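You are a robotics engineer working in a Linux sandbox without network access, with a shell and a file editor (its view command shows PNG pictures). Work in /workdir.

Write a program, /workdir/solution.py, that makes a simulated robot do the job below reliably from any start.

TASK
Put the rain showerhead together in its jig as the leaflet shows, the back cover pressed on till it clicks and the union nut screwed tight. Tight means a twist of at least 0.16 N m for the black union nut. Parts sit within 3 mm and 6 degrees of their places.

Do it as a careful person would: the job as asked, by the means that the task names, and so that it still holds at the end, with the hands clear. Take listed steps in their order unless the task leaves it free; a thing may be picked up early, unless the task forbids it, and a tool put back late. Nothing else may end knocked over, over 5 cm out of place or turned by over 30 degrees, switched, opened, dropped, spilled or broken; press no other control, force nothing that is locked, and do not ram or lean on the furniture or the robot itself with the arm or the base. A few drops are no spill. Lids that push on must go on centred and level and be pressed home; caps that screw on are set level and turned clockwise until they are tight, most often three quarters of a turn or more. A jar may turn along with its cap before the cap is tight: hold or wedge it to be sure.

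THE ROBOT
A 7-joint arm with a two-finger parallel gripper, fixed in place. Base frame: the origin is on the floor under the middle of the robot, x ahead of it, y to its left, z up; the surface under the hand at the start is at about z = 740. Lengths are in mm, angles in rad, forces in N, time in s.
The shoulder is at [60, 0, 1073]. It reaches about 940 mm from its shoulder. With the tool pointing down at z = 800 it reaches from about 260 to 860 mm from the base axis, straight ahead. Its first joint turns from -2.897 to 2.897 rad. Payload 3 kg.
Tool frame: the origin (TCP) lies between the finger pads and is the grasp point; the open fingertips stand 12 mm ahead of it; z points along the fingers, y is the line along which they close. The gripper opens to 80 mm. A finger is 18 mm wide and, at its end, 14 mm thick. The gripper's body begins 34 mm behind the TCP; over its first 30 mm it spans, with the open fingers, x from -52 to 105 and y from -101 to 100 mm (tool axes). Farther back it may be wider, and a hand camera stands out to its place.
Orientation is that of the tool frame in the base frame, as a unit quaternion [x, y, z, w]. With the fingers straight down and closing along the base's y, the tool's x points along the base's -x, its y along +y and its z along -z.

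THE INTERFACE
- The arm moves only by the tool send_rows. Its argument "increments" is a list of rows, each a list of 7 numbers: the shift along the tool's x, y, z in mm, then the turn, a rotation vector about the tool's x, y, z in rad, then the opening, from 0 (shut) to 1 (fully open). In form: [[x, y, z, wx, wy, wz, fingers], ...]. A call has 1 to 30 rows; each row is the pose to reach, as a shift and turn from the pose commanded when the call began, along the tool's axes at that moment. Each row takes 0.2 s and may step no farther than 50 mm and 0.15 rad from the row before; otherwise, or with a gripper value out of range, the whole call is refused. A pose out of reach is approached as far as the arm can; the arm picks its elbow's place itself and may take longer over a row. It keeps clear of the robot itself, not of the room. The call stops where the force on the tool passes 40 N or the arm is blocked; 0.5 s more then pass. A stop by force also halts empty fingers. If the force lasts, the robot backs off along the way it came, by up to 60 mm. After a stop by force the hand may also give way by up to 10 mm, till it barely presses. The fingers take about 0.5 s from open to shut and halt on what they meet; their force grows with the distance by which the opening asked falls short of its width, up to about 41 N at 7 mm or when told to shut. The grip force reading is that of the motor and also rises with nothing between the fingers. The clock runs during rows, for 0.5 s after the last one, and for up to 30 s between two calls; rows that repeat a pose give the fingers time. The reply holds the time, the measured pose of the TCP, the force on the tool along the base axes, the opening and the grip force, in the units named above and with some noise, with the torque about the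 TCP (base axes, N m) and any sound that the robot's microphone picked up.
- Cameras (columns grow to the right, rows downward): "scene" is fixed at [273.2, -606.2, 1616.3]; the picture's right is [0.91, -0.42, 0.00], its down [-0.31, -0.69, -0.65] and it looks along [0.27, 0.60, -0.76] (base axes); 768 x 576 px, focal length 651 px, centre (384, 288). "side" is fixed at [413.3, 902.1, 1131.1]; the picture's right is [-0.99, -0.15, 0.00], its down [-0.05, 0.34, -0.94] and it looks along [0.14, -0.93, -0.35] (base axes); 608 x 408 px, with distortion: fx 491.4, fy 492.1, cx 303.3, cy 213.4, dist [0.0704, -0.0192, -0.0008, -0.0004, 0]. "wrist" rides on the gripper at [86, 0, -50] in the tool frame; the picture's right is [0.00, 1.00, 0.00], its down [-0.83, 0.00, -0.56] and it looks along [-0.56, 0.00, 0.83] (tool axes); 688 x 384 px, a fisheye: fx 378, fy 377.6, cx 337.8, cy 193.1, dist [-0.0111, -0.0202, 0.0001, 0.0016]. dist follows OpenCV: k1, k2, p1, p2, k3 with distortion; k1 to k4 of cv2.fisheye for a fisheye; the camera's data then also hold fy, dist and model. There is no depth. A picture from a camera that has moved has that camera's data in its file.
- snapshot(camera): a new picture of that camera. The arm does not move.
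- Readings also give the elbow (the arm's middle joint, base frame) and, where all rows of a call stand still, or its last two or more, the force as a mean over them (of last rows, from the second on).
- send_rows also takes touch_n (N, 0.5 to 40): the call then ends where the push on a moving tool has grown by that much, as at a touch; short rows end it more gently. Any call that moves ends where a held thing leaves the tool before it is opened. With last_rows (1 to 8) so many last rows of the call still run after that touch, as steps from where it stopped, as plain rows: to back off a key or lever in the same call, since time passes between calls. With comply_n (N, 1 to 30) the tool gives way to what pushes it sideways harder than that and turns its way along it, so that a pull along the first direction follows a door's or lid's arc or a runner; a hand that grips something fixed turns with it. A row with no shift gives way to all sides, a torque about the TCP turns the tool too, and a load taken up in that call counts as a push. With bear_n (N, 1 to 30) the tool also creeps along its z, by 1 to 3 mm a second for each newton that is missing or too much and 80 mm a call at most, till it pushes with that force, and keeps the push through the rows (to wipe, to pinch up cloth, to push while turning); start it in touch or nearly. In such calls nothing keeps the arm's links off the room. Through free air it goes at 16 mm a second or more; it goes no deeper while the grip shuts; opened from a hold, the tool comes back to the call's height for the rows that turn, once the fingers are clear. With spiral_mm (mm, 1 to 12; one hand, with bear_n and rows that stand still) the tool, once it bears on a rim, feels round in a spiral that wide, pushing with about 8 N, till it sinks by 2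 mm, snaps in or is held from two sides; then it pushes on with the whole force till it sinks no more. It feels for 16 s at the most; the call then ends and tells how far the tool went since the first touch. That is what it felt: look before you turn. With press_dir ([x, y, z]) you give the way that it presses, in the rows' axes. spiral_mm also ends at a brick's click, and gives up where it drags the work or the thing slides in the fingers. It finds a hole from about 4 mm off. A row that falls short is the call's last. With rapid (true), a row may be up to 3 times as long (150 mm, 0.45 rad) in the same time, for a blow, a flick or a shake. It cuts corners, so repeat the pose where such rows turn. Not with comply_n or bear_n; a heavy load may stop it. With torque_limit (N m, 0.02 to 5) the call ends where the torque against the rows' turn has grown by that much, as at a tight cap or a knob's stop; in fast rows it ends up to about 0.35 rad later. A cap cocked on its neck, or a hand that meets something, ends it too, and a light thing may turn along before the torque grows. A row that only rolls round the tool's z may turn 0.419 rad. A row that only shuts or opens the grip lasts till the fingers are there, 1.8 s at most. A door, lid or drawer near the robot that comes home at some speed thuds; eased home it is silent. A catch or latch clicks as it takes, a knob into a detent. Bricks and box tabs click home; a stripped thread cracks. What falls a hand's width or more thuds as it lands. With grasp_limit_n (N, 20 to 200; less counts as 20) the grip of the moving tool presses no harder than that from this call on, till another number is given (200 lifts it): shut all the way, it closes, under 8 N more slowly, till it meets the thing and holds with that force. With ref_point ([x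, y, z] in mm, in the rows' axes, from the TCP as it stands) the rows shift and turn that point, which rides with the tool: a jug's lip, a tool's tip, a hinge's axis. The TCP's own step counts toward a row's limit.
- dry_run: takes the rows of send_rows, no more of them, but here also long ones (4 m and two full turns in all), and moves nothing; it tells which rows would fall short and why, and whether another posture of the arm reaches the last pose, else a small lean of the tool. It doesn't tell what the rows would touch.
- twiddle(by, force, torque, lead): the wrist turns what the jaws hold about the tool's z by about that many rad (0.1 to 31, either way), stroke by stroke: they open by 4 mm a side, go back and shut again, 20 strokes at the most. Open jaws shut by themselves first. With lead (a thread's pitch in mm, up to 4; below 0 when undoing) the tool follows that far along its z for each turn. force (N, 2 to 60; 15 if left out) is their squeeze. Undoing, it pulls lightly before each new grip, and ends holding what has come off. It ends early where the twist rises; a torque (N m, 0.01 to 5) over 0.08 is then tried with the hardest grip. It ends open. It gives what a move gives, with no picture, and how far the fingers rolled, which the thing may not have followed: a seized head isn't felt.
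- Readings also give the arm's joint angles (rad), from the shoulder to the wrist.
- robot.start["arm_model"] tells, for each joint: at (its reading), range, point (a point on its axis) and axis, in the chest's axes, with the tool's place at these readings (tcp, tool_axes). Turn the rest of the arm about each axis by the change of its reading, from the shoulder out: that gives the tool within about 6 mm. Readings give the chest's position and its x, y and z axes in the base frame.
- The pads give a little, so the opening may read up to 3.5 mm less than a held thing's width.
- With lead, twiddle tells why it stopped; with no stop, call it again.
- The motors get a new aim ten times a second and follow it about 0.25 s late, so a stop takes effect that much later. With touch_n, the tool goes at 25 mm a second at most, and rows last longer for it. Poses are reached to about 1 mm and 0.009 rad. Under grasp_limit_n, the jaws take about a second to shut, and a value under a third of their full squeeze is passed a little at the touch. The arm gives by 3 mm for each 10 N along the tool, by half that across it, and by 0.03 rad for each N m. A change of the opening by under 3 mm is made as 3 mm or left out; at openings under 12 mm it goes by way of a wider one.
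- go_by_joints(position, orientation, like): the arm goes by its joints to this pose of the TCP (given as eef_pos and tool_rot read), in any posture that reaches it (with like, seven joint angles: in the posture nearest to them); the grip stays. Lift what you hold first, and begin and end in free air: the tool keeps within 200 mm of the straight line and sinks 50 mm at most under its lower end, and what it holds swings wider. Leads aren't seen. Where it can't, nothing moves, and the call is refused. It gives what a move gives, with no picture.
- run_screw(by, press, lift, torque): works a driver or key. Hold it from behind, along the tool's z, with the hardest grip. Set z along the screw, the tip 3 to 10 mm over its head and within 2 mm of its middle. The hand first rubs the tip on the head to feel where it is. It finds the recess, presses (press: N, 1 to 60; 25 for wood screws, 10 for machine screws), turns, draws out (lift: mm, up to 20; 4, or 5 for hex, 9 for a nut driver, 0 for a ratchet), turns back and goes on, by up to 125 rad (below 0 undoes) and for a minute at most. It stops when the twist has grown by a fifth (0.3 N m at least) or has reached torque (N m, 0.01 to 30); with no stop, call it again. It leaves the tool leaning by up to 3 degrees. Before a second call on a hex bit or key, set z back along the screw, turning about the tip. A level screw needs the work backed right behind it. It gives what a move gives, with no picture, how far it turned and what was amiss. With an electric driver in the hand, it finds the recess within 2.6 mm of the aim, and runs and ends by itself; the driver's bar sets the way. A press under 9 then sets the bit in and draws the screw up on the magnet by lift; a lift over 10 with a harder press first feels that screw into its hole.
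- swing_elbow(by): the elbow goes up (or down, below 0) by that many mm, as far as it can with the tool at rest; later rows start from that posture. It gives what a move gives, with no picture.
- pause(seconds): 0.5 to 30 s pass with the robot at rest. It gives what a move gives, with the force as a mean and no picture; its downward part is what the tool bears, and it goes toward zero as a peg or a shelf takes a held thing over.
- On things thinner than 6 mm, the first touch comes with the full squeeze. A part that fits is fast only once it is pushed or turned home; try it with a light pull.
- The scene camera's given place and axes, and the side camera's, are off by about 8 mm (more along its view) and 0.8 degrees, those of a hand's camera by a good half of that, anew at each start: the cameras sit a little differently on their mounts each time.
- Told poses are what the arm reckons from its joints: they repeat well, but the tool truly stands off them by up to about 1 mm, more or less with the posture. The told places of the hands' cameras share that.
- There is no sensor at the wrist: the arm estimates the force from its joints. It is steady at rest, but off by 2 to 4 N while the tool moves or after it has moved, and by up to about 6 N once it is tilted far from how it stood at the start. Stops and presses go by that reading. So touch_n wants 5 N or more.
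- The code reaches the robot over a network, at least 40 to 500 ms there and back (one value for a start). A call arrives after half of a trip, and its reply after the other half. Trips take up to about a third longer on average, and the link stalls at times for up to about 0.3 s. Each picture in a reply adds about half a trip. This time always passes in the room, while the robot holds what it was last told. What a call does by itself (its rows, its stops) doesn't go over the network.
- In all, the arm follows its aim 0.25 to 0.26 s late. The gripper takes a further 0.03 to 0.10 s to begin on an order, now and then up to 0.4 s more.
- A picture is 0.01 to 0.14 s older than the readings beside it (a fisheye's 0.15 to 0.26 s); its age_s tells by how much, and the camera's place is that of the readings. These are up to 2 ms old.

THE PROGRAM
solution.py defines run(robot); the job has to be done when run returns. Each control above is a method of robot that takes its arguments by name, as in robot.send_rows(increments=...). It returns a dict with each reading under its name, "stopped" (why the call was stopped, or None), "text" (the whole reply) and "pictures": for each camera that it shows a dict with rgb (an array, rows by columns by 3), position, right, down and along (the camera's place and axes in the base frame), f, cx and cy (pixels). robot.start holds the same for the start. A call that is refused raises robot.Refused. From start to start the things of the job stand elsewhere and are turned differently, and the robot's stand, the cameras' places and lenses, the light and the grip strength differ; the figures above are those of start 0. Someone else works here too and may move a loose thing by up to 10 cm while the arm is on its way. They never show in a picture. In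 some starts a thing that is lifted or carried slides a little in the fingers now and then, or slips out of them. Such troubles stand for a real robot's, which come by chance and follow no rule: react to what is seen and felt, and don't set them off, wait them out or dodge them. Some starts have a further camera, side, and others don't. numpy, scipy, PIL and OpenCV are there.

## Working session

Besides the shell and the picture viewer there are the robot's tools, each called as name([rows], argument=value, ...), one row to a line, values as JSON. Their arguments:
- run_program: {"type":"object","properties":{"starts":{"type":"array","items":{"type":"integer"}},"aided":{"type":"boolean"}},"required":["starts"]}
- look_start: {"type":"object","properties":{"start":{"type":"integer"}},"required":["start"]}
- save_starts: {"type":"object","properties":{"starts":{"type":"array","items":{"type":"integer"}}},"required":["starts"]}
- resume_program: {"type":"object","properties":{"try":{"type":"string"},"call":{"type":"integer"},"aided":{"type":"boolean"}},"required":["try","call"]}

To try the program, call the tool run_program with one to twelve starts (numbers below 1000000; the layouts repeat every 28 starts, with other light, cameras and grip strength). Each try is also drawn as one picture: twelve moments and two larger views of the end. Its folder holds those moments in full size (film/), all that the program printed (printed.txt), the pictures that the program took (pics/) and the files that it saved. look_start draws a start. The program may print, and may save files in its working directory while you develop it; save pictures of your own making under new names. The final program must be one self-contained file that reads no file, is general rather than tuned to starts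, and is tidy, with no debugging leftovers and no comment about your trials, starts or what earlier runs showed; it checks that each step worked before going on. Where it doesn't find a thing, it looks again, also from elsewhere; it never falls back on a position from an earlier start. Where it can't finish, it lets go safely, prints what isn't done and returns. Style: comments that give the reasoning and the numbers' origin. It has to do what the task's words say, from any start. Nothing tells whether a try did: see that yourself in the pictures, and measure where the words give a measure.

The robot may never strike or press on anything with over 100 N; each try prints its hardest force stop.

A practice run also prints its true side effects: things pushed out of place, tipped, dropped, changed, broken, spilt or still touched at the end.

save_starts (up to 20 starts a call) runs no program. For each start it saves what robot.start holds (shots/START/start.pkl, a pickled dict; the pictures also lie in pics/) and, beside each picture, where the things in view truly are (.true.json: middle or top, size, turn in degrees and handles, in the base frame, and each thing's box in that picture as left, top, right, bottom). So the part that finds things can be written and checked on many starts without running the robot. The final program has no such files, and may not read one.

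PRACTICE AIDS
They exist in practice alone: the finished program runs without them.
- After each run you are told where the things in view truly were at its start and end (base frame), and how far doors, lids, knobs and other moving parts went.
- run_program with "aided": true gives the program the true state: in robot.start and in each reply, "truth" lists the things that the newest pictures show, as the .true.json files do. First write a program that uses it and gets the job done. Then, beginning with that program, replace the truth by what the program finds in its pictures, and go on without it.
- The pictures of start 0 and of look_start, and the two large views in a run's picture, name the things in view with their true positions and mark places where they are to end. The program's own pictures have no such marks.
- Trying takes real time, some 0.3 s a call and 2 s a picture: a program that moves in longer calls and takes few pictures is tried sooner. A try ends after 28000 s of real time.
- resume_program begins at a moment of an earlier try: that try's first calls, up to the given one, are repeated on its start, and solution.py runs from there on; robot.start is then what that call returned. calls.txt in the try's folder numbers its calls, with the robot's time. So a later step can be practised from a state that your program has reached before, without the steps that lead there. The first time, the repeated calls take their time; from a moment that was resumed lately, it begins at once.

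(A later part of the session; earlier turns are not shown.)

View /workdir/dev/neck95.png

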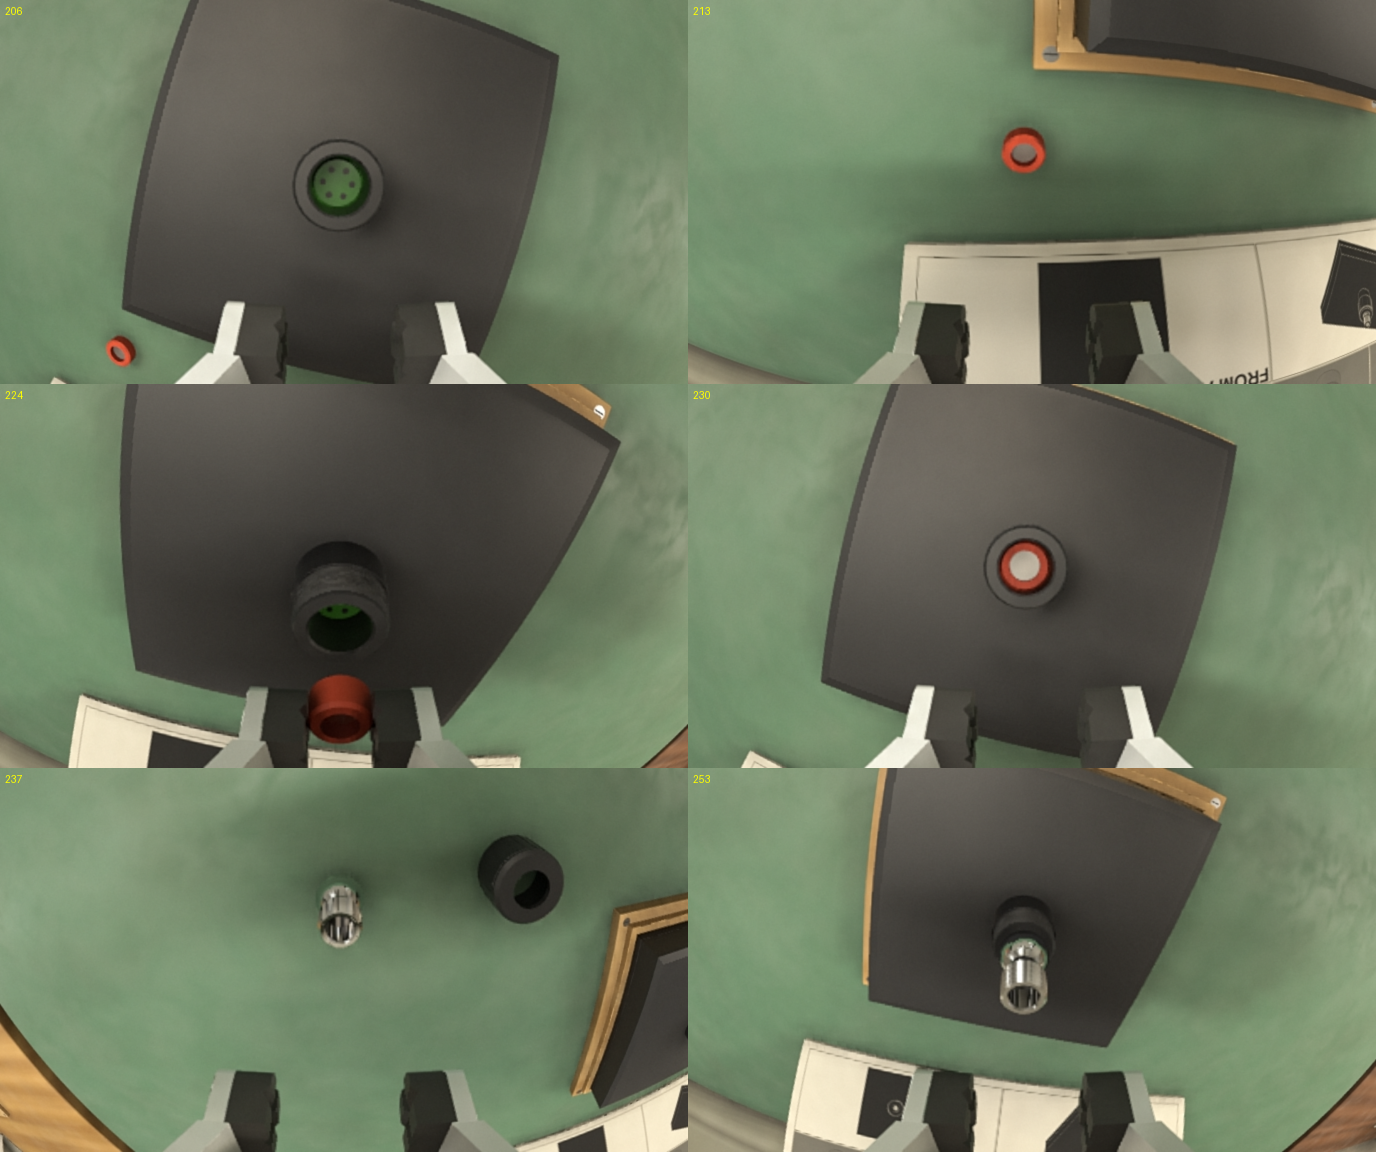

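View /workdir/dev/ends070.png

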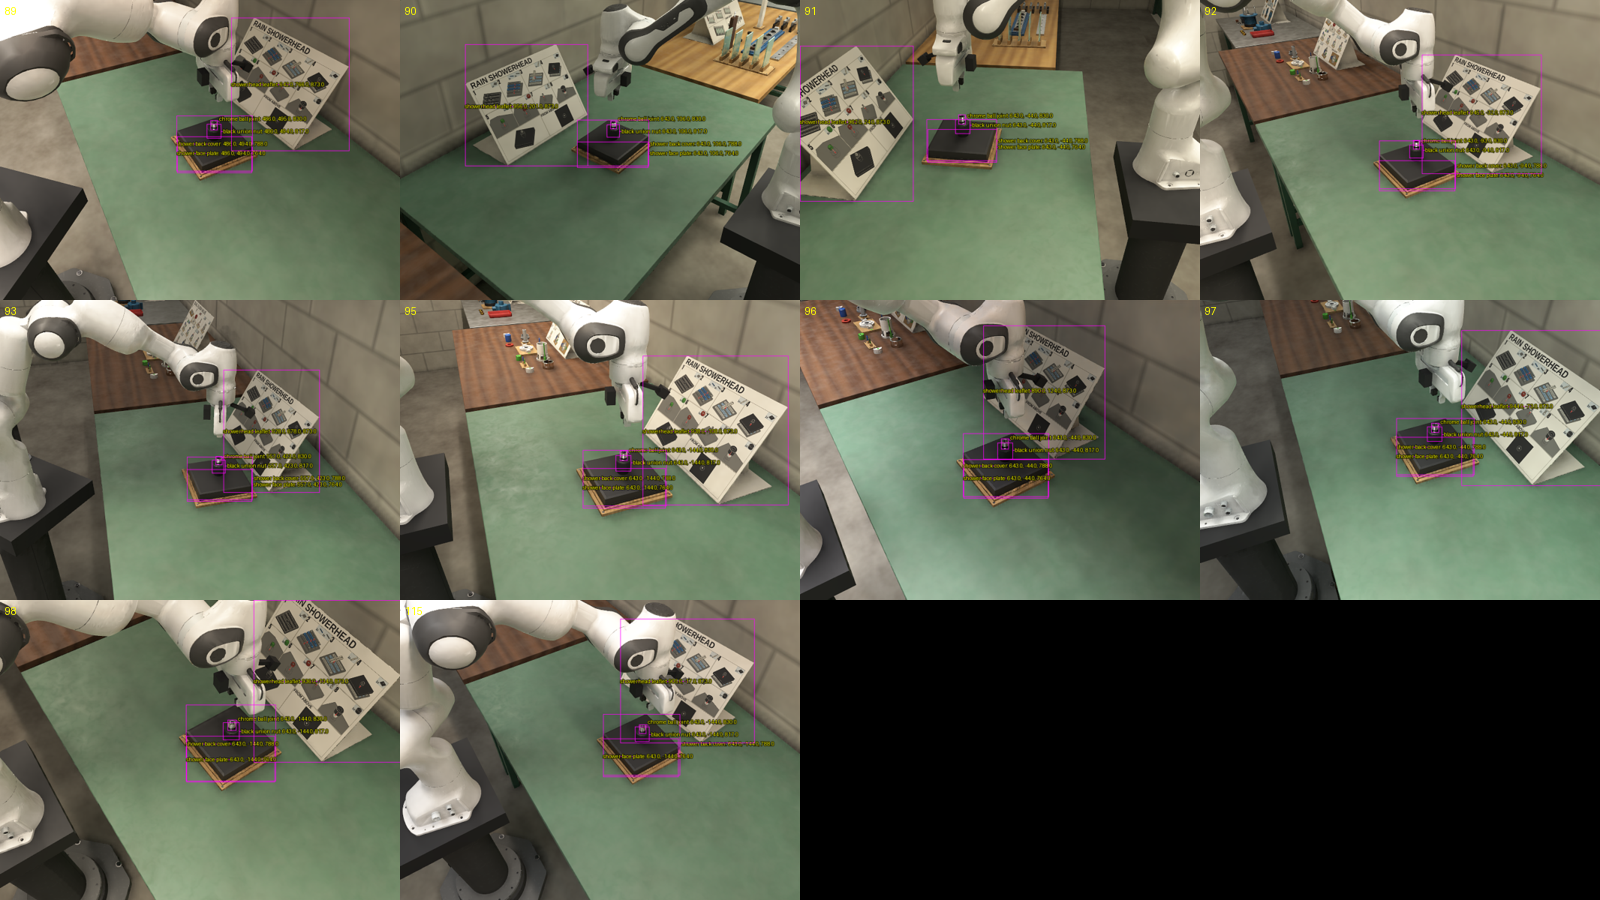

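```bash
cd /workdir/runs; ls 070_start97/pics | grep png | tail -16 | tr '\n' ' '; echo; ls 070_start89/pics | grep png | tr '\n' ' '; echo; grep -n -v -E "^[0-9]+ [0-9.]+ s [a-z_]+$" 070_start89/calls.txt | head; python - <<'E'
from PIL import Image, ImageDraw
import glob,os
def mont(run,sel,out,w=344,cols=4):
    fs=sorted(glob.glob(f'{run}/pics/*_wrist.png'))
    fs=[f for f in fs if sel(int(os.path.basename(f)[:3]))]
    h=w*384//688
    M=Image.new('RGB',(cols*w,((len(fs)+cols-1)//cols)*h))
    for i,f in enumerate(fs):
        im=Image.open(f).convert('RGB').resize((w,h)); ImageDraw.Draw(im).text((4,4),os.path.basename(f)[:3],fill=(255,255,0)); M.paste(im,((i%cols)*w,(i//cols)*h))
    M.save(out); print(out,len(fs))
mont('070_start97',lambda n:n>=225,'/workdir/dev/m97.png')
mont('070_start89',lambda n:n>=30,'/workdir/dev/m89.png',w=258,cols=6)
E
```

```text
214_wrist.png 222_wrist.png 229_wrist.png 236_wrist.png 238_wrist.png 247_wrist.png 249_wrist.png 251_wrist.png 253_wrist.png 255_wrist.png 263_wrist.png 269_wrist.png 272_wrist.png 274_wrist.png 281_wrist.png 289_wrist.png 
000_scene.png 000_side.png 000_wrist.png 002_scene.png 005_wrist.png 007_wrist.png 010_wrist.png 012_wrist.png 015_wrist.png 017_wrist.png 021_wrist.png 024_wrist.png 026_wrist.png 029_wrist.png 031_wrist.png 034_wrist.png 041_wrist.png 044_wrist.png 054_wrist.png 061_wrist.png 064_wrist.png 066_wrist.png 073_wrist.png 076_wrist.png 086_wrist.png 093_wrist.png 096_wrist.png 098_wrist.png 106_wrist.png 116_wrist.png 119_wrist.png 121_wrist.png 130_wrist.png 138_wrist.png 140_wrist.png 142_wrist.png 150_wrist.png 157_wrist.png 159_wrist.png 161_wrist.png 169_wrist.png 176_wrist.png 199_wrist.png 202_wrist.png 208_wrist.png 217_wrist.png 224_wrist.png 226_wrist.png 235_wrist.png 241_wrist.png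 248_wrist.png 250_wrist.png 260_wrist.png 263_wrist.png 265_wrist.png 267_wrist.png 269_wrist.png 279_wrist.png 281_wrist.png 283_wrist.png 285_wrist.png 287_wrist.png 296_wrist.png 304_wrist.png 306_wrist.png 309_wrist.png 316_wrist.png 326_wrist.png 
/workdir/dev/m97.png 14
/workdir/dev/m89.png 54
```

View /workdir/dev/m97.png

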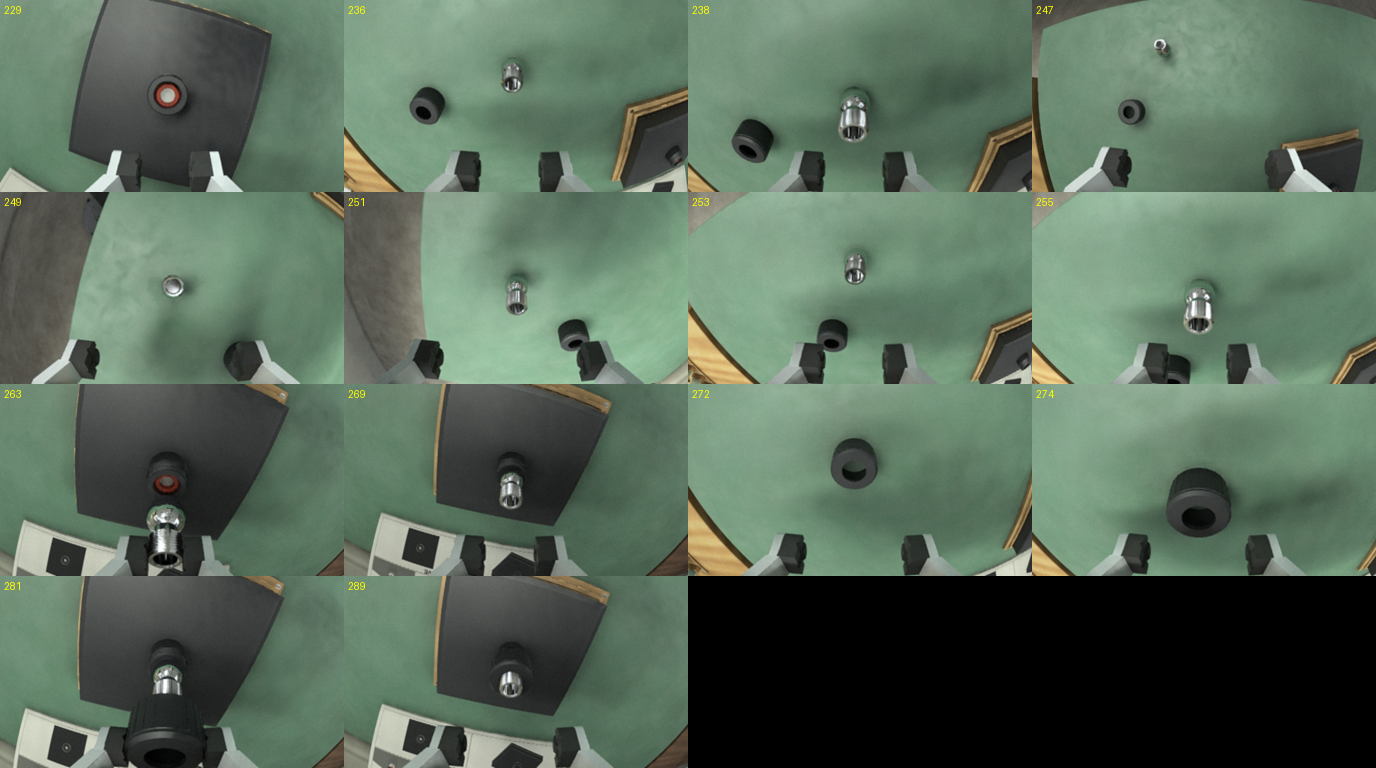

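View /workdir/dev/m89.png

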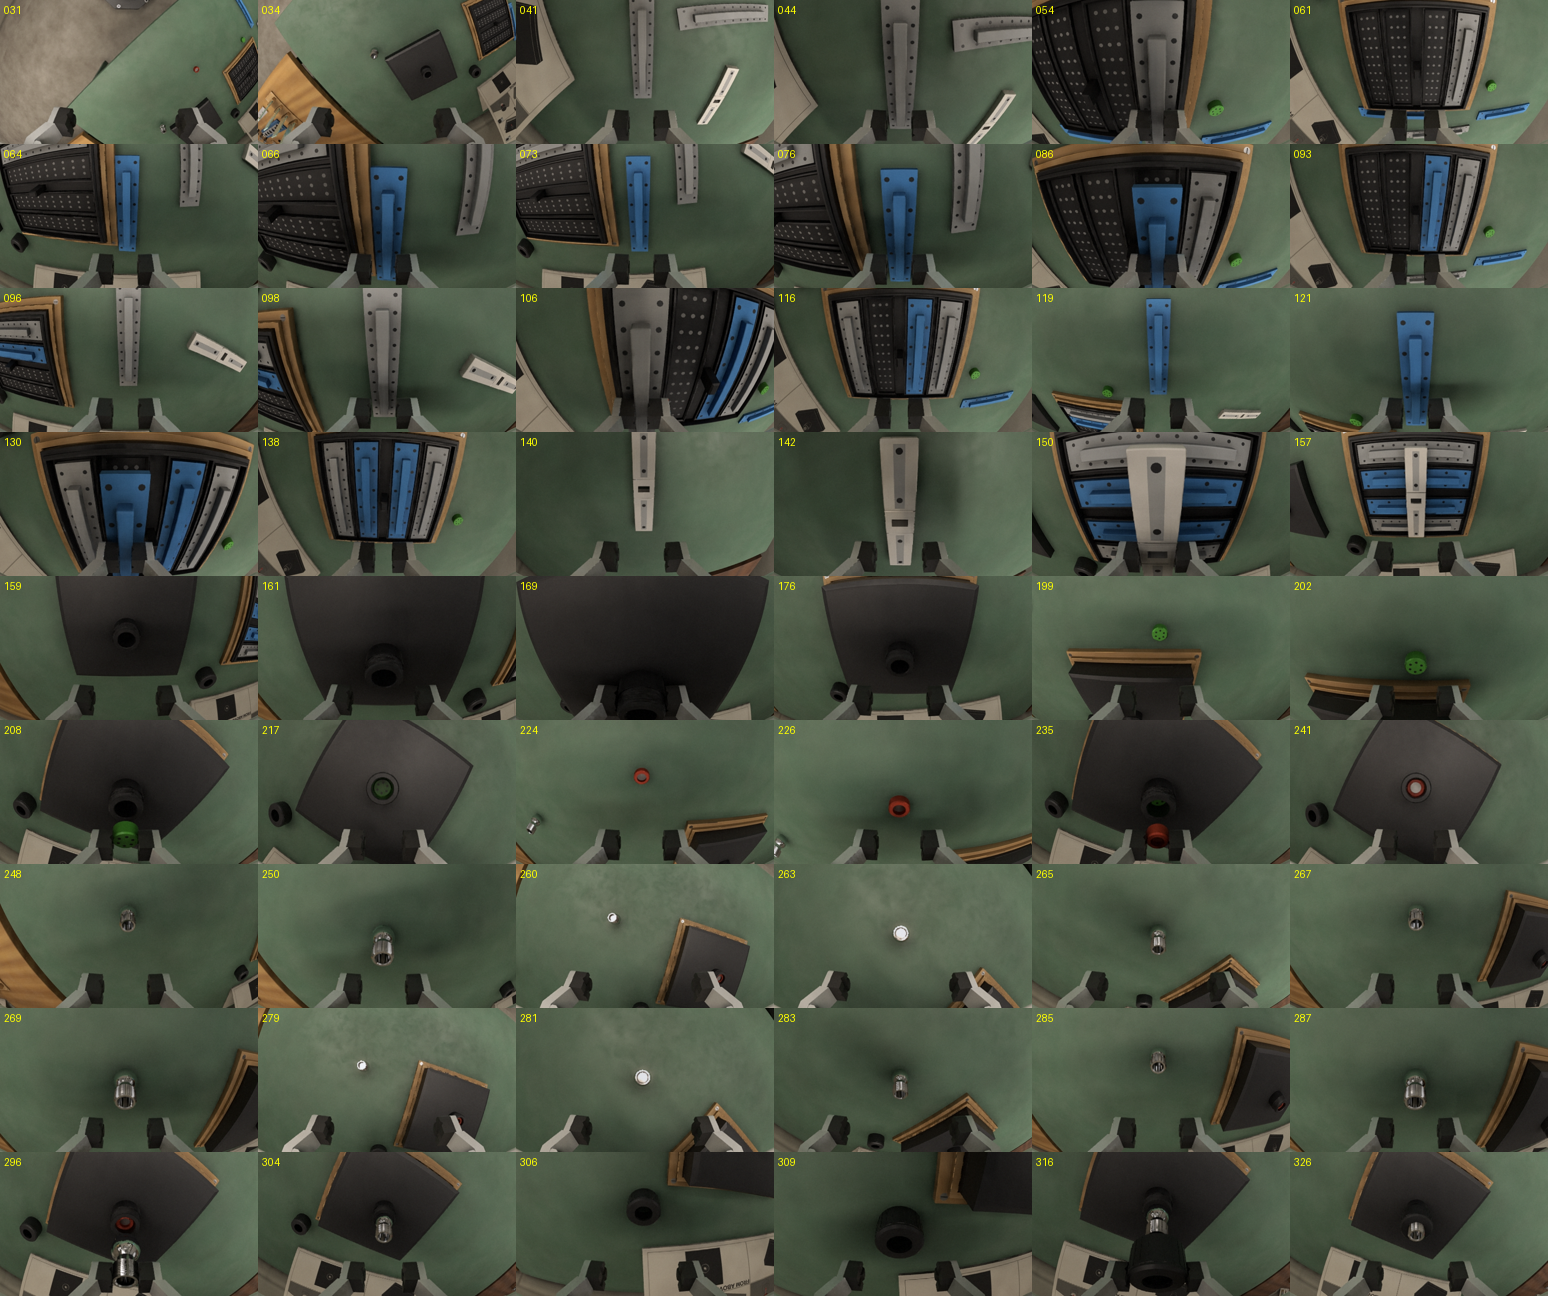

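```bash
cd /workdir; cmp solution.py runs/070_start115/solution.py && echo "same as the tried file"; python -m pyflakes solution.py 2>&1 | head; awk 'length>110' solution.py | wc -l; grep -n -E "^(import|from) " solution.py; grep -n "print(" solution.py; echo ---; grep -n -i -E "#.*(start|run |tried|trial|earlier|seen in|practice)" solution.py | head -20; echo ---; sed -n 1,110p solution.py
```

```text
same as the tried file
python3.13: No module named pyflakes
118
14:import contextlib
15:import copy
16:import itertools
17:from dataclasses import dataclass, replace
19:import cv2
20:import numpy as np
21:from scipy.optimize import least_squares
22:from scipy.spatial import ConvexHull
23:from scipy.spatial.transform import Rotation
1586:                print(f"Setback: {setback}.")
1619:        print(f"Stopping: {reason}.")
1621:    print(f"Not done: {', '.join(job.undone())}." if job.undone() else "The showerhead is together and its nut is tight.")
---
301:        # Marks run anticlockwise seen from above, so that this normal points into them.
---
"""Puts the rain showerhead together in its jig, as the leaflet shows.

Four nozzle strips go into the face plate, the water spreader across them, and the back cover on top, pressed till
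it clicks. The flow limiter, the strainer washer and the ball joint go into its neck, and the union nut is screwed tight.

The cameras' told places are off by more than the parts' clearances, so the wrist camera is first calibrated on the
face plate. From then on every pose comes from fitting the edges of a simple model to wrist pictures: before a part is
gripped, in the hand over its place, and after it is let go. A part that is not where it should be is looked for anew,
however it lies.

Lengths are in mm, forces in N, and angles in rad or, where they go through rad(), in degrees.
"""

import contextlib
import copy
import itertools
from dataclasses import dataclass, replace

import cv2
import numpy as np
from scipy.optimize import least_squares
from scipy.spatial import ConvexHull
from scipy.spatial.transform import Rotation

rad = np.radians
TABLE = 740.0                       # height of the table, from the task


# ---------------------------------------------------------------- poses (4 x 4, mm)

def pose(at=(0, 0, 0), turn=(0, 0, 0)):
    """Pose from a place and a rotation vector."""
    t = np.eye(4)
    t[:3, :3] = Rotation.from_rotvec(turn).as_matrix()
    t[:3, 3] = at
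    return t


def upright(x, y, z, yaw=0.0):
    return pose((x, y, z), (0, 0, yaw))


def raised(t, dz):
    return pose((0, 0, dz)) @ t


def inv(t):
    return np.linalg.inv(t)


def apply(t, points):
    return np.asarray(points, float) @ t[:3, :3].T + t[:3, 3]


def six(t):
    """Place and rotation vector of a pose, in one row."""
    return np.r_[t[:3, 3], Rotation.from_matrix(t[:3, :3]).as_rotvec()]


def nudged(t, d):
    """A pose shifted and turned along its own axes."""
    return t @ pose(d[:3], d[3:])


def yaw_of(t):
    return np.arctan2(t[1, 0], t[0, 0])


def tilt_of(t):
    return np.arccos(np.clip(t[2, 2], -1, 1))


def wrap(angle, period=2 * np.pi):
    return (angle + period / 2) % period - period / 2


def ramp(value, zero, one):
    """0 at `zero`, 1 at `one`, and straight between."""
    return np.clip((value - zero) / (one - zero), 0, 1)


# ---------------------------------------------------------------- shapes

def block(*levels):
    """Corners of a convex block from levels (z, half length, half width)."""
    return np.array([(i * a, j * b, z) for z, a, b in levels for i in (-1, 1) for j in (-1, 1)], float)


def barrel(*levels):
    """Corners of a convex round body from levels (z, radius)."""
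    angles = np.linspace(0, 2 * np.pi, 36, endpoint=False)
    return np.array([(r * np.cos(a), r * np.sin(a), z) for z, r in levels for a in angles])


def disc(x, y, z, radius, shade):
    """Rim of a level round mark: rows of point, tangent, the face's normal and shade.

    The shade is 1 if the mark is lighter than what is round it, -1 if it is darker, and 0 if it may be either."""
    return np.array([(x + radius * np.cos(a), y + radius * np.sin(a), z, -np.sin(a), np.cos(a), 0, 0, 0, 1, shade)
                     for a in np.linspace(0, 2 * np.pi, max(8, int(4 * radius)), endpoint=False)])


def moved(where, mark):
    return np.c_[apply(where, mark[:, :3]), mark[:, 3:6] @ where[:3, :3].T, mark[:, 6:9] @ where[:3, :3].T, mark[:, 9]]


def faces_of(corners):
    return np.unique(ConvexHull(corners).equations.round(6), axis=0)
```

```bash
cd /workdir; cat dev/src/g_job.py
```

```text
# ---------------------------------------------------------------- what stands where

@dataclass(eq=False)
class Part:
    name: str
    proper: Kind
    seat: tuple                     # x, y, z and yaw of its place in the plate's frame
    aim: float                      # it may first meet something this far over where it is let go
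    slack: float                    # if it stops less than this far over that height, it has gone in
    kind: Kind = None               # the proper kind, or a tipped one after a fall
    where: np.ndarray = None        # None while it is lost
    trail: tuple = ()               # poses near which it was lost
    tried: tuple = ()               # tool poses in which the hand has gone for it
    seated: np.ndarray = None       # its measured pose in the plate's frame, once it is in

    def __post_init__(self):
        self.kind = self.proper

    def lose(self, *trail):
        self.where = self.seated = None
        self.trail = [upright(*t[:2, 3], TABLE, yaw_of(t)) for t in trail]


SURVEYS = ((1070, 0), (1000, 14), (1000, -14))      # height, and degrees to the side


class Bench:
    """Knows what stands on the table, moves the hand clear of it, and looks for what is missing."""

    def __init__(self, robot):
        self.robot, self.arm = robot, Arm(robot)
        self.plate = self.leaflet = None
        self.held = self.grasp = None       # the part in the hand, and the tool's pose in its frame
        self.taken = None                   # that pose before the fingers shut
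        self.upset = False                  # whether the last step broke off
        self.places = []                    # where the parts lay at first
        # The leaflet's order: grey, blue, blue, grey side by side, the spreader across them, the cover,
        # and then the small parts into and onto its neck.
        self.strips = [Part(f"{'grey' if kind is GREY else 'blue'} strip {n + 1}", kind, (0, y, 4, 0), 6, 2.2)
                       for n, (kind, y) in enumerate(zip((GREY, BLUE, BLUE, GREY), POCKETS))]
        self.spreader = Part("spreader", SPREADER, (0, 0, 19, np.pi / 2), 10, 2.5)
        self.cover = Part("back cover", COVER, (0, 0, 11.5, 0), 5, 2.2)
        self.limiter = Part("flow limiter", LIMITER, (0, 0, 36, 0), 5, 1.3)
        self.washer = Part("strainer washer", WASHER, (0, 0, 48, 0), 4, 1.3)
        self.ball = Part("ball joint", BALL, (0, 0, 58, 0), 7, 2)
        self.nut = Part("union nut", NUT, (0, 0, 61, 0), 17, 2.5)
        self.parts = [*self.strips, self.spreader, self.cover, self.limiter, self.washer, self.ball, self.nut]

    def things(self, *without, jig=True):
        """(solids, pose) of all that is known to stand on the table."""
        found = [(p.kind.shape.solids, p.where if p.seated is None else self.plate @ p.seated)
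                 for p in self.parts if p.where is not None and p is not self.held and p not in without]
        if self.leaflet is not None:
            found.append(([LEAFLET_STAND], self.leaflet))
        return found + [(JIG, self.plate)] * (jig and self.plate is not None)

    def load(self):
        """Points on the hand and on what it holds, in the tool frame."""
        points = [BODY, finger_points(self.arm.opening)]
        if self.held:
            shape = self.held.kind.shape
            points.append(apply(inv(self.grasp), np.vstack([*shape.solids, shape.points[::4]])))
        return np.vstack(points)

    def keep_posture(self):
        """Each roll of the hand also twists the upper arm. At a quarter turn the arm can tip over into its mirror image,
        in which the first joint meets its stop. A load goes high for this only after a move has failed."""
        if self.arm.wound > 1.35 and (self.upset or not self.held):
            self.arm.unwind()
        elif 0.6 < self.arm.wound < np.pi / 2:
            self.arm.raise_elbow()

    def travel(self, target):
        """Goes to a pose with the hand and its load 15 mm clear of everything.

        A load rises only where it must, so that it has not far to fall."""
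        self.keep_posture()
        start, room, points = self.arm.tool, Room(self.things()), self.load()
        path, heights = [start, *between(start, target, 15)], []
        # The arm reaches farthest at about z = 900, where its wrist is level with the shoulder.
        z = start[2, 3] if self.held else np.median([start[2, 3], target[2, 3], 900])
        for p in path:
            swept = apply(raised(p, -p[2, 3]), points)
            while z < 1050 and min(room.clearance(swept + (0, 0, z)), swept[:, 2].min() + z - TABLE) < 15:
                z += 5
            heights.append(z)
        # The arm lags, so each height is reached two steps early.
        heights = np.r_[heights[2:], z, z] if self.held else np.full(len(path), z)
        corners = [0, *(1 + np.flatnonzero(np.diff(heights, 2))), len(path) - 1]
        self.arm.move(*(raised(path[i], heights[i] - path[i][2, 3]) for i in corners), target, step=25 if self.held else 40)

    def look_from(self, tool):
        self.travel(tool)
        return self.arm.look()

    def look_at(self, point, distance, lean, yaw=None):
        """Looks at a point from whichever side suits the arm; with a `yaw`, along that line if it can."""
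        room, ahead = Room(self.things()), bearing(point)

        def cost(tool):
            aside = 0 if yaw is None else abs(wrap(yaw_of(tool @ DOWNWARD) - yaw, np.pi))
            return strain(tool) + 3 * crowding(room.clearance(apply(tool, BODY)) - 10) + aside
        self.arm.opening = 80
        tool = min((looking_at(point, distance, ahead + rad(turn), rad(lean + more))
                    for more in (0, 15) for turn in range(-90, 181, 30)), key=cost)
        # What lies beyond reach still shows from a little nearer to the base.
        for _ in range(20):
            if spare_reach(tool) < 3 and np.hypot(*tool[:2, 3]) > 600:
                tool = pose((-10 * np.cos(ahead), -10 * np.sin(ahead), 0)) @ tool
        return self.look_from(tool)

    # ------------------------------------------------------------ the first look round

    def jig_views(self):
        """Pictures in which to look for the jig: from the fixed cameras, then from the hand where it stands."""
        for camera in ("scene", "side"):
            if camera in self.robot.start["pictures"]:
                yield View(self.robot.snapshot(camera=camera)["pictures"][camera])
        here = self.arm.tool[:3, 3]
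        for turn in (0, -60, 60):
            self.arm.move(hand((*here[:2], 1080), bearing(here) + rad(turn)))
            yield self.arm.look()

    def find_plate(self):
        """Finds the face plate, and from six sides how the wrist camera truly sits."""
        self.arm.grip(80)
        for view in self.jig_views():
            for score, jig in jig_spots(view, (250, 0), 700)[:1]:
                if score > 0.3 and self.measure_plate(jig[:3, 3] + (0, 0, 14)):
                    return
        raise Setback("the jig was not found")

    def measure_plate(self, centre):
        views, sightings = [], []
        # Turns show the camera's offset from the tool's axis, leans its height.
        for turn, lean, distance in ((0, -25, 290), (-80, 0, 230), (0, 0, 230), (80, 0, 230), (165, 0, 230), (165, -30, 230)):
            self.arm.move(looking_at(centre, distance, bearing(centre) + rad(turn), rad(lean)))
            view = self.arm.look()
            sighting = plate_in(view, centre)
            if sighting is not None:
                views.append(view)
                sightings.append(sighting)
                centre = sightings[0][:3, 3]
        if len(views) < 4:
            return False
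        mount, plate, miss = calibrate(views, sightings)
        if miss > 2.5:
            return False
        self.arm.mount, self.plate = mount, upright(*plate[:3, 3], yaw_of(plate))
        return True

    def survey(self, height, shift):
        """Six overlapping pictures of the table on both sides of the jig."""
        views = []
        self.arm.opening = 80
        for radius, turn, lean in ((640, 0, -5), (640, 32, -5), (420, 45, -15), (420, 0, -15), (420, -45, -15), (640, -32, -5)):
            b = bearing(self.plate[:2, 3]) + rad(turn + shift)
            views.append(self.look_from(hand((radius * np.cos(b), radius * np.sin(b), height), b, rad(lean))))
        if self.arm.wound > 0.4:        # sweeps this close to the shoulder twist the upper arm most
            self.arm.unwind()
        return views

    def find_leaflet(self, views):
        behind = 1.3 * self.plate[:2, 3]
        found = [(score, view, where) for view in views for score, where in leaflet_spots(view, behind, bearing(behind))[:1]]
        found.sort(key=lambda f: -f[0])
        fits = [fit(view, LEAFLET, where, (4, 20, 1, 0, 0.5, 1.5), *[v for v in views if v is not view])
                for score, view, where in found[:3] if score > 0.5]
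        if fits:
            self.leaflet = max(fits, key=lambda f: f[1])[0]

    def table_spots(self, kind, views):
        """(score, view, pose) of the places on the free table that look like a kind of part, the best first."""
        views = [view.past(self.things()) for view in views]
        return sorted(((score, view, where) for view in views for score, where in
                       part_spots(view, kind, apply(view.told, (0, 0, view.eye[2] - TABLE)), 400)[:4]), key=lambda f: -f[0])

    def find(self, part, views):
        """Looks for a part that stands on the table as it should."""
        kind, best = part.kind, 0.35
        for score, view, guess in self.table_spots(kind, views)[:14]:
            if score < best:
                break
            spread = (3, 3, 0.5, 0, 0, 2 * (kind.ways <= 4))
            where, support = fit(view, kind.shape, guess, spread)
            # From afar a grey strip's holes are too small to see, so it is told by not being the spreader.
            if kind is GREY and fit(view, SPREADER.shape, guess, spread)[1] > 0.7:
                continue
            score *= (1 + support) / 2 if kind is GREY else support
            if score > best and (kind is not SPREADER or support > 0.7):
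                where = where if support > 0.6 else guess
                best, part.where = score, upright(*where[:2, 3], TABLE, yaw_of(where))

    def find_all(self):
        """Surveys until every loose part is found. The plainest go first, and are then not taken for others."""
        order = (COVER, BLUE, SPREADER, GREY, NUT, LIMITER, WASHER, BALL)
        for height, shift in SURVEYS:
            missing = sorted((p for p in self.parts if p.where is None), key=lambda p: order.index(p.proper))
            if missing or self.leaflet is None:
                views = self.survey(height, shift)
                if self.leaflet is None:
                    self.find_leaflet(views)
                for part in missing:
                    self.find(part, views)
        self.places = [p.where[:2, 3] for p in self.parts if p.where is not None]

    # ------------------------------------------------------------ a part that has fallen or been moved

    def track_down(self, part):
        """Finds a lost part, however it lies: first round where it was lost, then all over the table."""
        if part.trail and self.look_round(part, part.trail[-1]):
            return
        for height, shift in SURVEYS:
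            if any(self.look_round(part, clue) for clue in self.clues(part, self.survey(height, shift))):
                return
        raise Stuck(f"the {part.name} was not found")

    def look_round(self, part, where):
        view = self.look_at(where[:3, 3], 320, STRAIGHT_DOWN)
        return any(self.examine(part, clue) for clue in self.clues(part, [view]))

    def clues(self, part, views):
        """The three likeliest places of a lost part. Large ones fall near their trail; small ones may be on the cover."""
        kind = part.proper
        found = [(score, where) for score, _, where in self.table_spots(kind, views)]
        for view in views:
            if kind not in TIPPED:
                clear = view.past(self.things())
                fits = [fit(clear, kind.shape, raised(where, 15), (6, 6, 4, 0, 0, 5)) for where in part.trail]
                found += [(support, raised(where, TABLE - where[2, 3])) for where, support in fits]
            elif self.cover.seated is not None:
                found += cover_spots(view, kind, self.plate)
        taken = [p.where for p in self.parts if p.where is not None and (p.seated is None or p.proper is kind)]
        clues = []
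        for score, where in sorted(found, key=lambda f: -f[0]):
            if score > 0.25 and not any(coincide(where, other, kind) for other in clues + taken):
                clues.append(where)
        return clues[:3]

    def examine(self, part, clue):
        """Looks at a place from above and from the side, and fits the part to it in every way that it may lie."""
        proper, (x, y, z), yaw = part.proper, clue[:3, 3], yaw_of(clue)
        views = [self.look_at((x, y, z + 10), 200, lean, yaw + np.pi / 2).past(self.things()) for lean in (STRAIGHT_DOWN, 5)]
        if proper in TIPPED:
            side, head = TIPPED[proper]
            tries = [(kind, upright(x, y, z), (5, 5, 2, 0, 0, 0)) for kind in (proper, head)]
            tries += [(side, upright(x, y, z, rad(turn)), (10, 6, 0.5, 0, 0, 8)) for turn in range(0, 360, 24)]
        else:
            tries = [(proper, upright(x, y, TABLE, yaw), (4, 4, 1, 1, 0.3, 3))]
            tries += [(proper, upright(x, y, TABLE + up, yaw) @ pose(turn=(rad(roll), 0, 0)), (4, 4, 4, 7, 5, 3))
                      for up in (6, 15, 24, 33) for roll in ((0,) if proper is COVER else (0, -20, 20))]
        fits = [(*fit(views[0], kind.shape, guess, spread, views[1]), kind) for kind, guess, spread in tries]
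        # A pose that lies mostly hidden in something else fits well on too few edges.
        fits = [(where, support * ramp(views[0].sees(apply(where, kind.shape.points)).mean(), 0.3, 0.6), kind)
                for where, support, kind in fits]
        where, support, kind = max(fits, key=lambda f: f[1] + 0.04 * (f is fits[0]))
        if support < 0.55 * kind.distinct:
            return False
        if kind.ways > 4 and proper in (LIMITER, WASHER):       # the washer is alike on both faces
            kind = TIPPED[proper][1] if proper is LIMITER and not shows_dots(views[0], where) else proper
        rests = abs(where[2, 3] - z) < 3 and tilt_of(where) < rad(1.5)
        part.kind, part.where = kind, upright(*where[:2, 3], z, yaw_of(where)) if rests else where
        return True

    def follow_up(self, part, view, doubt):
        """Measures a loose part anew in a close picture, to within about `doubt` mm; says whether it is there."""
        kind = part.kind
        spread = (doubt, doubt, 0.4, 0, 0, 0.7 * doubt * (kind.ways <= 4))
        where, support = fit(view.past(self.things(part)), kind.shape, part.where, spread)
< truncated lines 272-445 >
...) < 6 and self.arm.reading["grip_force"] > 0.5

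    def check_grip(self, view):
        """Measures how the part sits in the hand; it may have slid."""
        part, kind = self.held, self.held.kind
        shape = kind.shape
        # Rubber narrows in the grip: a strip by 3.5 percent, the washer as far as the fingers go.
        if kind in (GREY, BLUE, WASHER):
            shape = shape.narrowed((self.arm.width + 0.25) / kind.width if kind is WASHER else 0.965)
        spread = np.array((0.5, 0.3, 0.3, 0.3, 0.7, 0) if kind.ways > 4 else (1.5, 1.5 if kind is COVER else 0.5, 0.5, 2, 1, 1))
        guess = view.tool @ inv(self.grasp)
        # It may sit square, have stayed askew between the pads, have slid down as far as they reach, or have slid
        # any way. The bolder guesses have to fit better.
        guesses = [(0, guess, spread)]
        if kind in (GREY, BLUE):
            guesses.append((0.06, view.tool @ inv(self.taken), spread + (0, 1.5, 0.5, 3, 0, 0)))
        for drop in np.arange(0, max(shape.points[:, 2].max() - kind.tips - 3, 1), 6):
            guesses += [(0.06, raised(guess, -drop - 3), spread + (0, 0, 2.5, 0, 0, 0)),
                        (0.15, raised(guess, -drop), spread + (3, 0, 3, 3 * (kind.ways == 2), 5, 0))]
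        _, where, support = max(((doubt, *fit(view, shape, *g)) for doubt, *g in guesses), key=lambda f: f[2] - f[0])
        if support < 0.45 or not self.holding:
            raise Setback(f"the {part.name} does not show where it should in the hand")
        self.grasp = inv(where) @ view.tool

    def set_down(self, part):
        """Puts the part on a free place of the table; one that is in the tipping grip is turned top up on the way.

        The part's x points across the line from the base, where the wrist leans freely both ways."""
        arm, room, points = self.arm, Room(self.things()), self.load()
        lean = tilt_of(self.grasp @ DOWNWARD)
        options = []
        next_grip = self.grasp if part.kind is part.proper else tipping_grip(part.kind)
        # There is table where parts lay at first, and so also halfway between two such places.
        for place in np.mean(list(itertools.combinations_with_replacement(self.places, 2)), 1):
            flat = upright(*place, TABLE, bearing(place) + np.pi / 2)
            for angle in (92, 87, 82, 77, 72) if part.kind is not part.proper and lean > rad(42) else (0,):
                tool = flat @ pose(turn=(0, -rad(angle), 0)) @ self.grasp
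                tool = raised(tool, TABLE - apply(tool, points)[:, 2].min())
                near = np.vstack([apply(tool, points), apply(flat @ next_grip, BODY)])
                options.append((strain(tool) + crowding(room.clearance(near) - 15) - angle / 30
                                + 3 * crowding(apply(tool, BODY)[:, 2].min() - TABLE + 7), tool))
        tool = min(options, key=lambda o: o[0])[1]
        self.travel(raised(tool, 16))
        arm.lower(19)
        self.let_go(10)
        part.lose(tool @ inv(self.grasp))

    def let_go(self, wider):
        arm, part = self.arm, self.held
        arm.grip(part.kind.width + wider)
        part.where, self.held = arm.tool @ inv(self.grasp), None
        arm.move(raised(arm.tool, 8), raised(arm.tool, 60))

    # ------------------------------------------------------------ putting it in

    def put(self, part):
        arm = self.arm
        turn = self.best_goal(part, self.grasp)[1]
        for attempt in range(3):
            tool = raised(self.let_go_at(part) @ turn @ self.grasp, 54 if part is self.nut else 28)
            if attempt:
                arm.move(raised(arm.tool, tool[2, 3] - arm.tool[2, 3]))
            else:
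                self.travel(tool)
            view = arm.look()
            self.check_grip(view)
            if part is not self.cover:      # the cover hides the plate
                self.measure_head(view)
            tool = self.let_go_at(part) @ turn @ self.grasp
            if part is self.nut:            # its eye has to pass over the stem, which may lean
                tool = pose((*(apply(self.plate @ self.ball.seated, (0, 0, 44)) - self.plate[:3, 3])[:2], 0)) @ tool
            if arm.sink_to(tool, part.aim, part.slack):
                break
        else:
            raise Setback(f"the {part.name} does not go in")
        if part in self.strips:
            # The fingers open by way of 17 mm. So that they strike nothing, the tips first rise
            # over the pocket's wall, or over the plate's rim beside a grey strip.
            tips = apply(arm.tool, block((12.5, 9, 16)))[:, 2].min()
            rise = self.plate[2, 3] + (RIM if part.kind is GREY else WALL) + 1.2 - tips
            if rise > 0.4:
                arm.settle(raised(arm.tool, rise), 1)
        self.let_go(3.5 if part in self.strips else 8)

    def feel(self, level, opening, touch=7):
        """Feels down the head's axis; returns how far over a level of the plate the fingertips touch."""
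        arm = self.arm
        top = apply(self.plate, (0, 0, level + 12.6))
        over = raised(hand(top, swing_and_twist(arm.tool)[1] + bearing(top)), 14)
        arm.move(over)
        arm.grip(opening)
        arm.lower(13.5 + touch / 2, touch)      # the arm gives by 0.5 mm per N
        height = arm.tool[2, 3] - top[2]
        arm.move(over)
        return height

    def inspect_neck(self, part):
        """Looks whether the limiter or the washer lies in the neck, and pats it in if it has stuck in the mouth."""
        point = apply(self.plate, (0, 0, part.seat[2] + 10))
        view = self.look_from(looking_at(point, 150, bearing(point) + swing_and_twist(self.arm.tool)[1], rad(-30)))
        self.measure_head(view)
        # The limiter's tint is 0.3 and the washer's -0.8; half of it will do.
        shows = tint_in_neck(view, self.plate, part.seat[2] + 11) / (0.3 if part is self.limiter else -0.8) > 0.5
        if not shows or all(self.feel(NECK_TOP, 0, touch) > 2 for touch in (7, 14, 21)):
            return False
        part.kind, part.where, part.seated = part.proper, self.plate @ upright(*part.seat), upright(*part.seat)
        return True

    def inspect(self, part, near):
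        """Looks whether the part sits in its place, turned about as `near`; if in doubt, from a second side too."""
        if part in (self.limiter, self.washer):
            return self.inspect_neck(part)
        kind = part.proper
        seat = min(alike(kind, self.plate @ upright(*part.seat)), key=lambda w: abs(wrap(yaw_of(w) - yaw_of(near))))
        offset, point = inv(self.plate) @ seat, apply(self.plate, (0, 0, part.seat[2] + 10))
        twist = swing_and_twist(self.arm.tool)[1]
        for turn in (twist, twist + np.copysign(1.6, 0.8 - twist)):
            view = self.look_from(looking_at(point, 190, bearing(point) + turn))
            self.measure_head(view.past([(kind.shape.solids, self.plate @ offset)]))
            where, support = fit(view, kind.shape, self.plate @ offset, (1, 1, 0.5, 1, 1, kind.ways <= 4))
            found = inv(self.plate) @ where
            # The nut is black on black and shows fewer edges. A long part with one end up on a wall tilts by over 2 degrees.
            level = kind.ways > 4 or abs(found[2, 0]) < np.sin(rad(2))
            if support > (0.3 if part is self.nut else 0.5) and level and np.linalg.norm((found - offset)[:3, 3]) < 2.5:
                part.kind, part.where = kind, where
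                part.seated = found if part is self.ball else upright(*found[:2, 3], part.seat[2], yaw_of(found))
                if part is self.cover:      # from now on it stands in for the plate, which it hides
                    self.plate, part.seated = self.plate @ part.seated @ inv(offset), offset
                return True
        return False

    def install(self, part):
        if part.where is None and part.trail:
            # What slipped right over its place may have fallen into it.
            last, seat = part.trail[-1], self.plate @ upright(*part.seat)
            if np.hypot(*(last - seat)[:2, 3]) < 12 and self.inspect(part, last):
                return
        self.take(part)
        # A part on its head takes two quarter turns, and each may take a move to a better place first.
        for _ in range(6):
            if part.kind is not part.proper:
                self.set_down(part)
                self.take(part)
        if part.kind is not part.proper:
            raise Setback(f"the {part.name} does not stand up")
        self.put(part)
        if not self.inspect(part, part.where):
            part.lose(part.where)
            raise Setback(f"the {part.name} does not sit in its place")

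    @property
    def clicked(self):
        """The cover clicks as it takes, and pops if it springs off again."""
        return self.arm.heard.rfind("snap") > self.arm.heard.rfind("pop")

    def press_cover(self):
        """Presses on the neck with shut fingers until the cover clicks.

        The push has to be central, straight and kept up past the click: with one side down only, the cover springs off again."""
        arm = self.arm
        if self.cover.seated is None or self.clicked:
            return
        top = apply(self.plate @ self.cover.seated, (0, 0, 54 if self.ball.seated is None else 92))
        tool = hand(top + (0, 0, 12), bearing(top))
        self.travel(raised(tool, 12))
        arm.grip(0)
        arm.settle(raised(tool, 5), 0.6)
        arm.lower(9)
        arm.press(lambda: self.clicked)
        arm.move(raised(arm.tool, 30))
        if not self.clicked:
            raise Setback("the back cover did not click")

    def turn_nut(self, height, calls, step, limit):
        """Takes a fresh grip on the nut, `height` mm over its tight place, and turns it clockwise by 0.5 rad a call.

        A grip off the thread's axis drags the hand round in a circle, and some 14 N to the side lever the cover off.
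        So the hand gives way before each call, and the middle of its circle is the axis from then on.
        Returns how far it turned, and whether the twist reached the limit."""
        arm = self.arm
        tool = hand(apply(self.plate, (0, 0, NUT_TOP + max(height, 0) - 7)), bearing(self.plate[:2, 3]) + TWIST[1])
        arm.grip(54)
        arm.move(raised(tool, arm.tool[2, 3] - tool[2, 3]))
        arm.settle(tool)
        zero = arm.reading
        arm.clasp()
        if abs(arm.width - NUT.width) > 4:
            raise Setback("the union nut is not in the hand")
        circle, stopped = [], False
        while len(circle) < calls and self.clicked and not stopped:
            way = arm.side_push(zero) / 4       # mm, at about 4 N per mm
            arm.send([np.r_[way + (0, 0, LEAD * a), 0, 0, a] for a in np.arange(step, 0.501, step)], torque_limit=limit)
            circle.append(arm.tool[:3, 3])
            stopped = "torque" in str(arm.reading["stopped"]) or arm.reading["moment"][2] - zero["moment"][2] > limit
        turned = TWIST[1] - swing_and_twist(arm.tool)[1]
        arm.grip(54)
        if not self.clicked:
            raise Setback("the back cover has sprung off")
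        if turned > 4:
            self.plate = upright(*np.mean(circle, 0)[:2], self.plate[2, 3], yaw_of(self.plate))
        return turned, stopped

    def tighten_nut(self):
        """Turns the nut in strokes of 5 rad, all that the last joint allows, till it resists twice running and is down.

        The twist reading is off by up to 0.15 N m and its noise can end a stroke, so a stop counts only
        if a short, slow stroke then meets 0.55 N m: well over the 0.16 N m asked for, and harmless to the thread."""
        self.press_cover()
        axis = apply(self.plate, (0, 0, NUT_TOP + 40))
        self.arm.opening = 54
        self.travel(hand(axis, bearing(axis) + TWIST[1]))
        height = self.nut.seat[2] + 28 - NUT_TOP
        for _ in range(10):
            turned, stopped = self.turn_nut(height, 10, 0.1, 0.35)
            height -= LEAD * turned
            if stopped and self.turn_nut(height, 1, 0.025, 0.55)[1]:
                height = self.feel(NUT_TOP, 27)         # with a finger on either side of the stem
                if height < 2:
                    self.tight = True
                    return
        raise Setback("the union nut does not get tight")

    # ------------------------------------------------------------ the whole

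    def recover(self):
        """After a setback: notes where a part fell or puts it down, and takes the hand clear."""
        arm, part = self.arm, self.held
        if part and not self.holding:
            # It is missed up to a second after it fell, so the last 150 mm of its way count.
            self.held = None
            part.lose(*(tool @ inv(self.grasp) for tool in between(part.where @ self.grasp, arm.tool, 10)[-15:]))
        if not self.held:
            arm.grip(max(arm.opening, arm.width + 6))
        if arm.tool[2, 3] < 900:
            arm.follow(between(arm.tool, raised(arm.tool, 20 if self.held else 50)))
        if self.held:
            self.set_down(part)

    def attempt(self, step, *parts):
        """Runs a step, and again after each setback, up to eight times."""
        for _ in range(8):
            try:
                if self.upset:
                    self.recover()
                self.upset = False
                return step(*parts)
            except Setback as setback:
                self.upset = True
                print(f"Setback: {setback}.")
        raise Stuck("the same step failed eight times")

    def assemble(self):
        # The leaflet leaves the order of the strips free. The far ones go first, while nothing else is in their way.
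        strips = sorted(self.strips, key=lambda s: 0 if s.where is None else -np.hypot(*s.where[:2, 3]))
        for part in strips + self.parts[4:]:
            if part.seated is None:
                self.attempt(self.install, part)
            self.attempt(self.press_cover)
        self.attempt(self.tighten_nut)
        self.attempt(self.press_cover)

    def withdraw(self):
        """Leaves nothing in the hand and the hand well over the work, as far as the arm still follows."""
        with contextlib.suppress(Setback):
            if self.upset or self.held:
                self.recover()
        with contextlib.suppress(Setback):
            self.arm.move(raised(self.arm.tool, max(0, 960 - self.arm.tool[2, 3])))

    def undone(self):
        return [f"{part.name} in place" for part in self.parts if part.seated is None] \
            + ["back cover clicked"] * (not self.clicked) + ["union nut tight"] * (not self.tight)


def run(robot):
    job = Job(robot)
    try:
        job.attempt(job.find_plate)
        job.attempt(job.find_all)
        job.assemble()
    except Stuck as reason:
        print(f"Stopping: {reason}.")
    job.withdraw()
    print(f"Not done: {', '.join(job.undone())}." if job.undone() else "The showerhead is together and its nut is tight.")
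```

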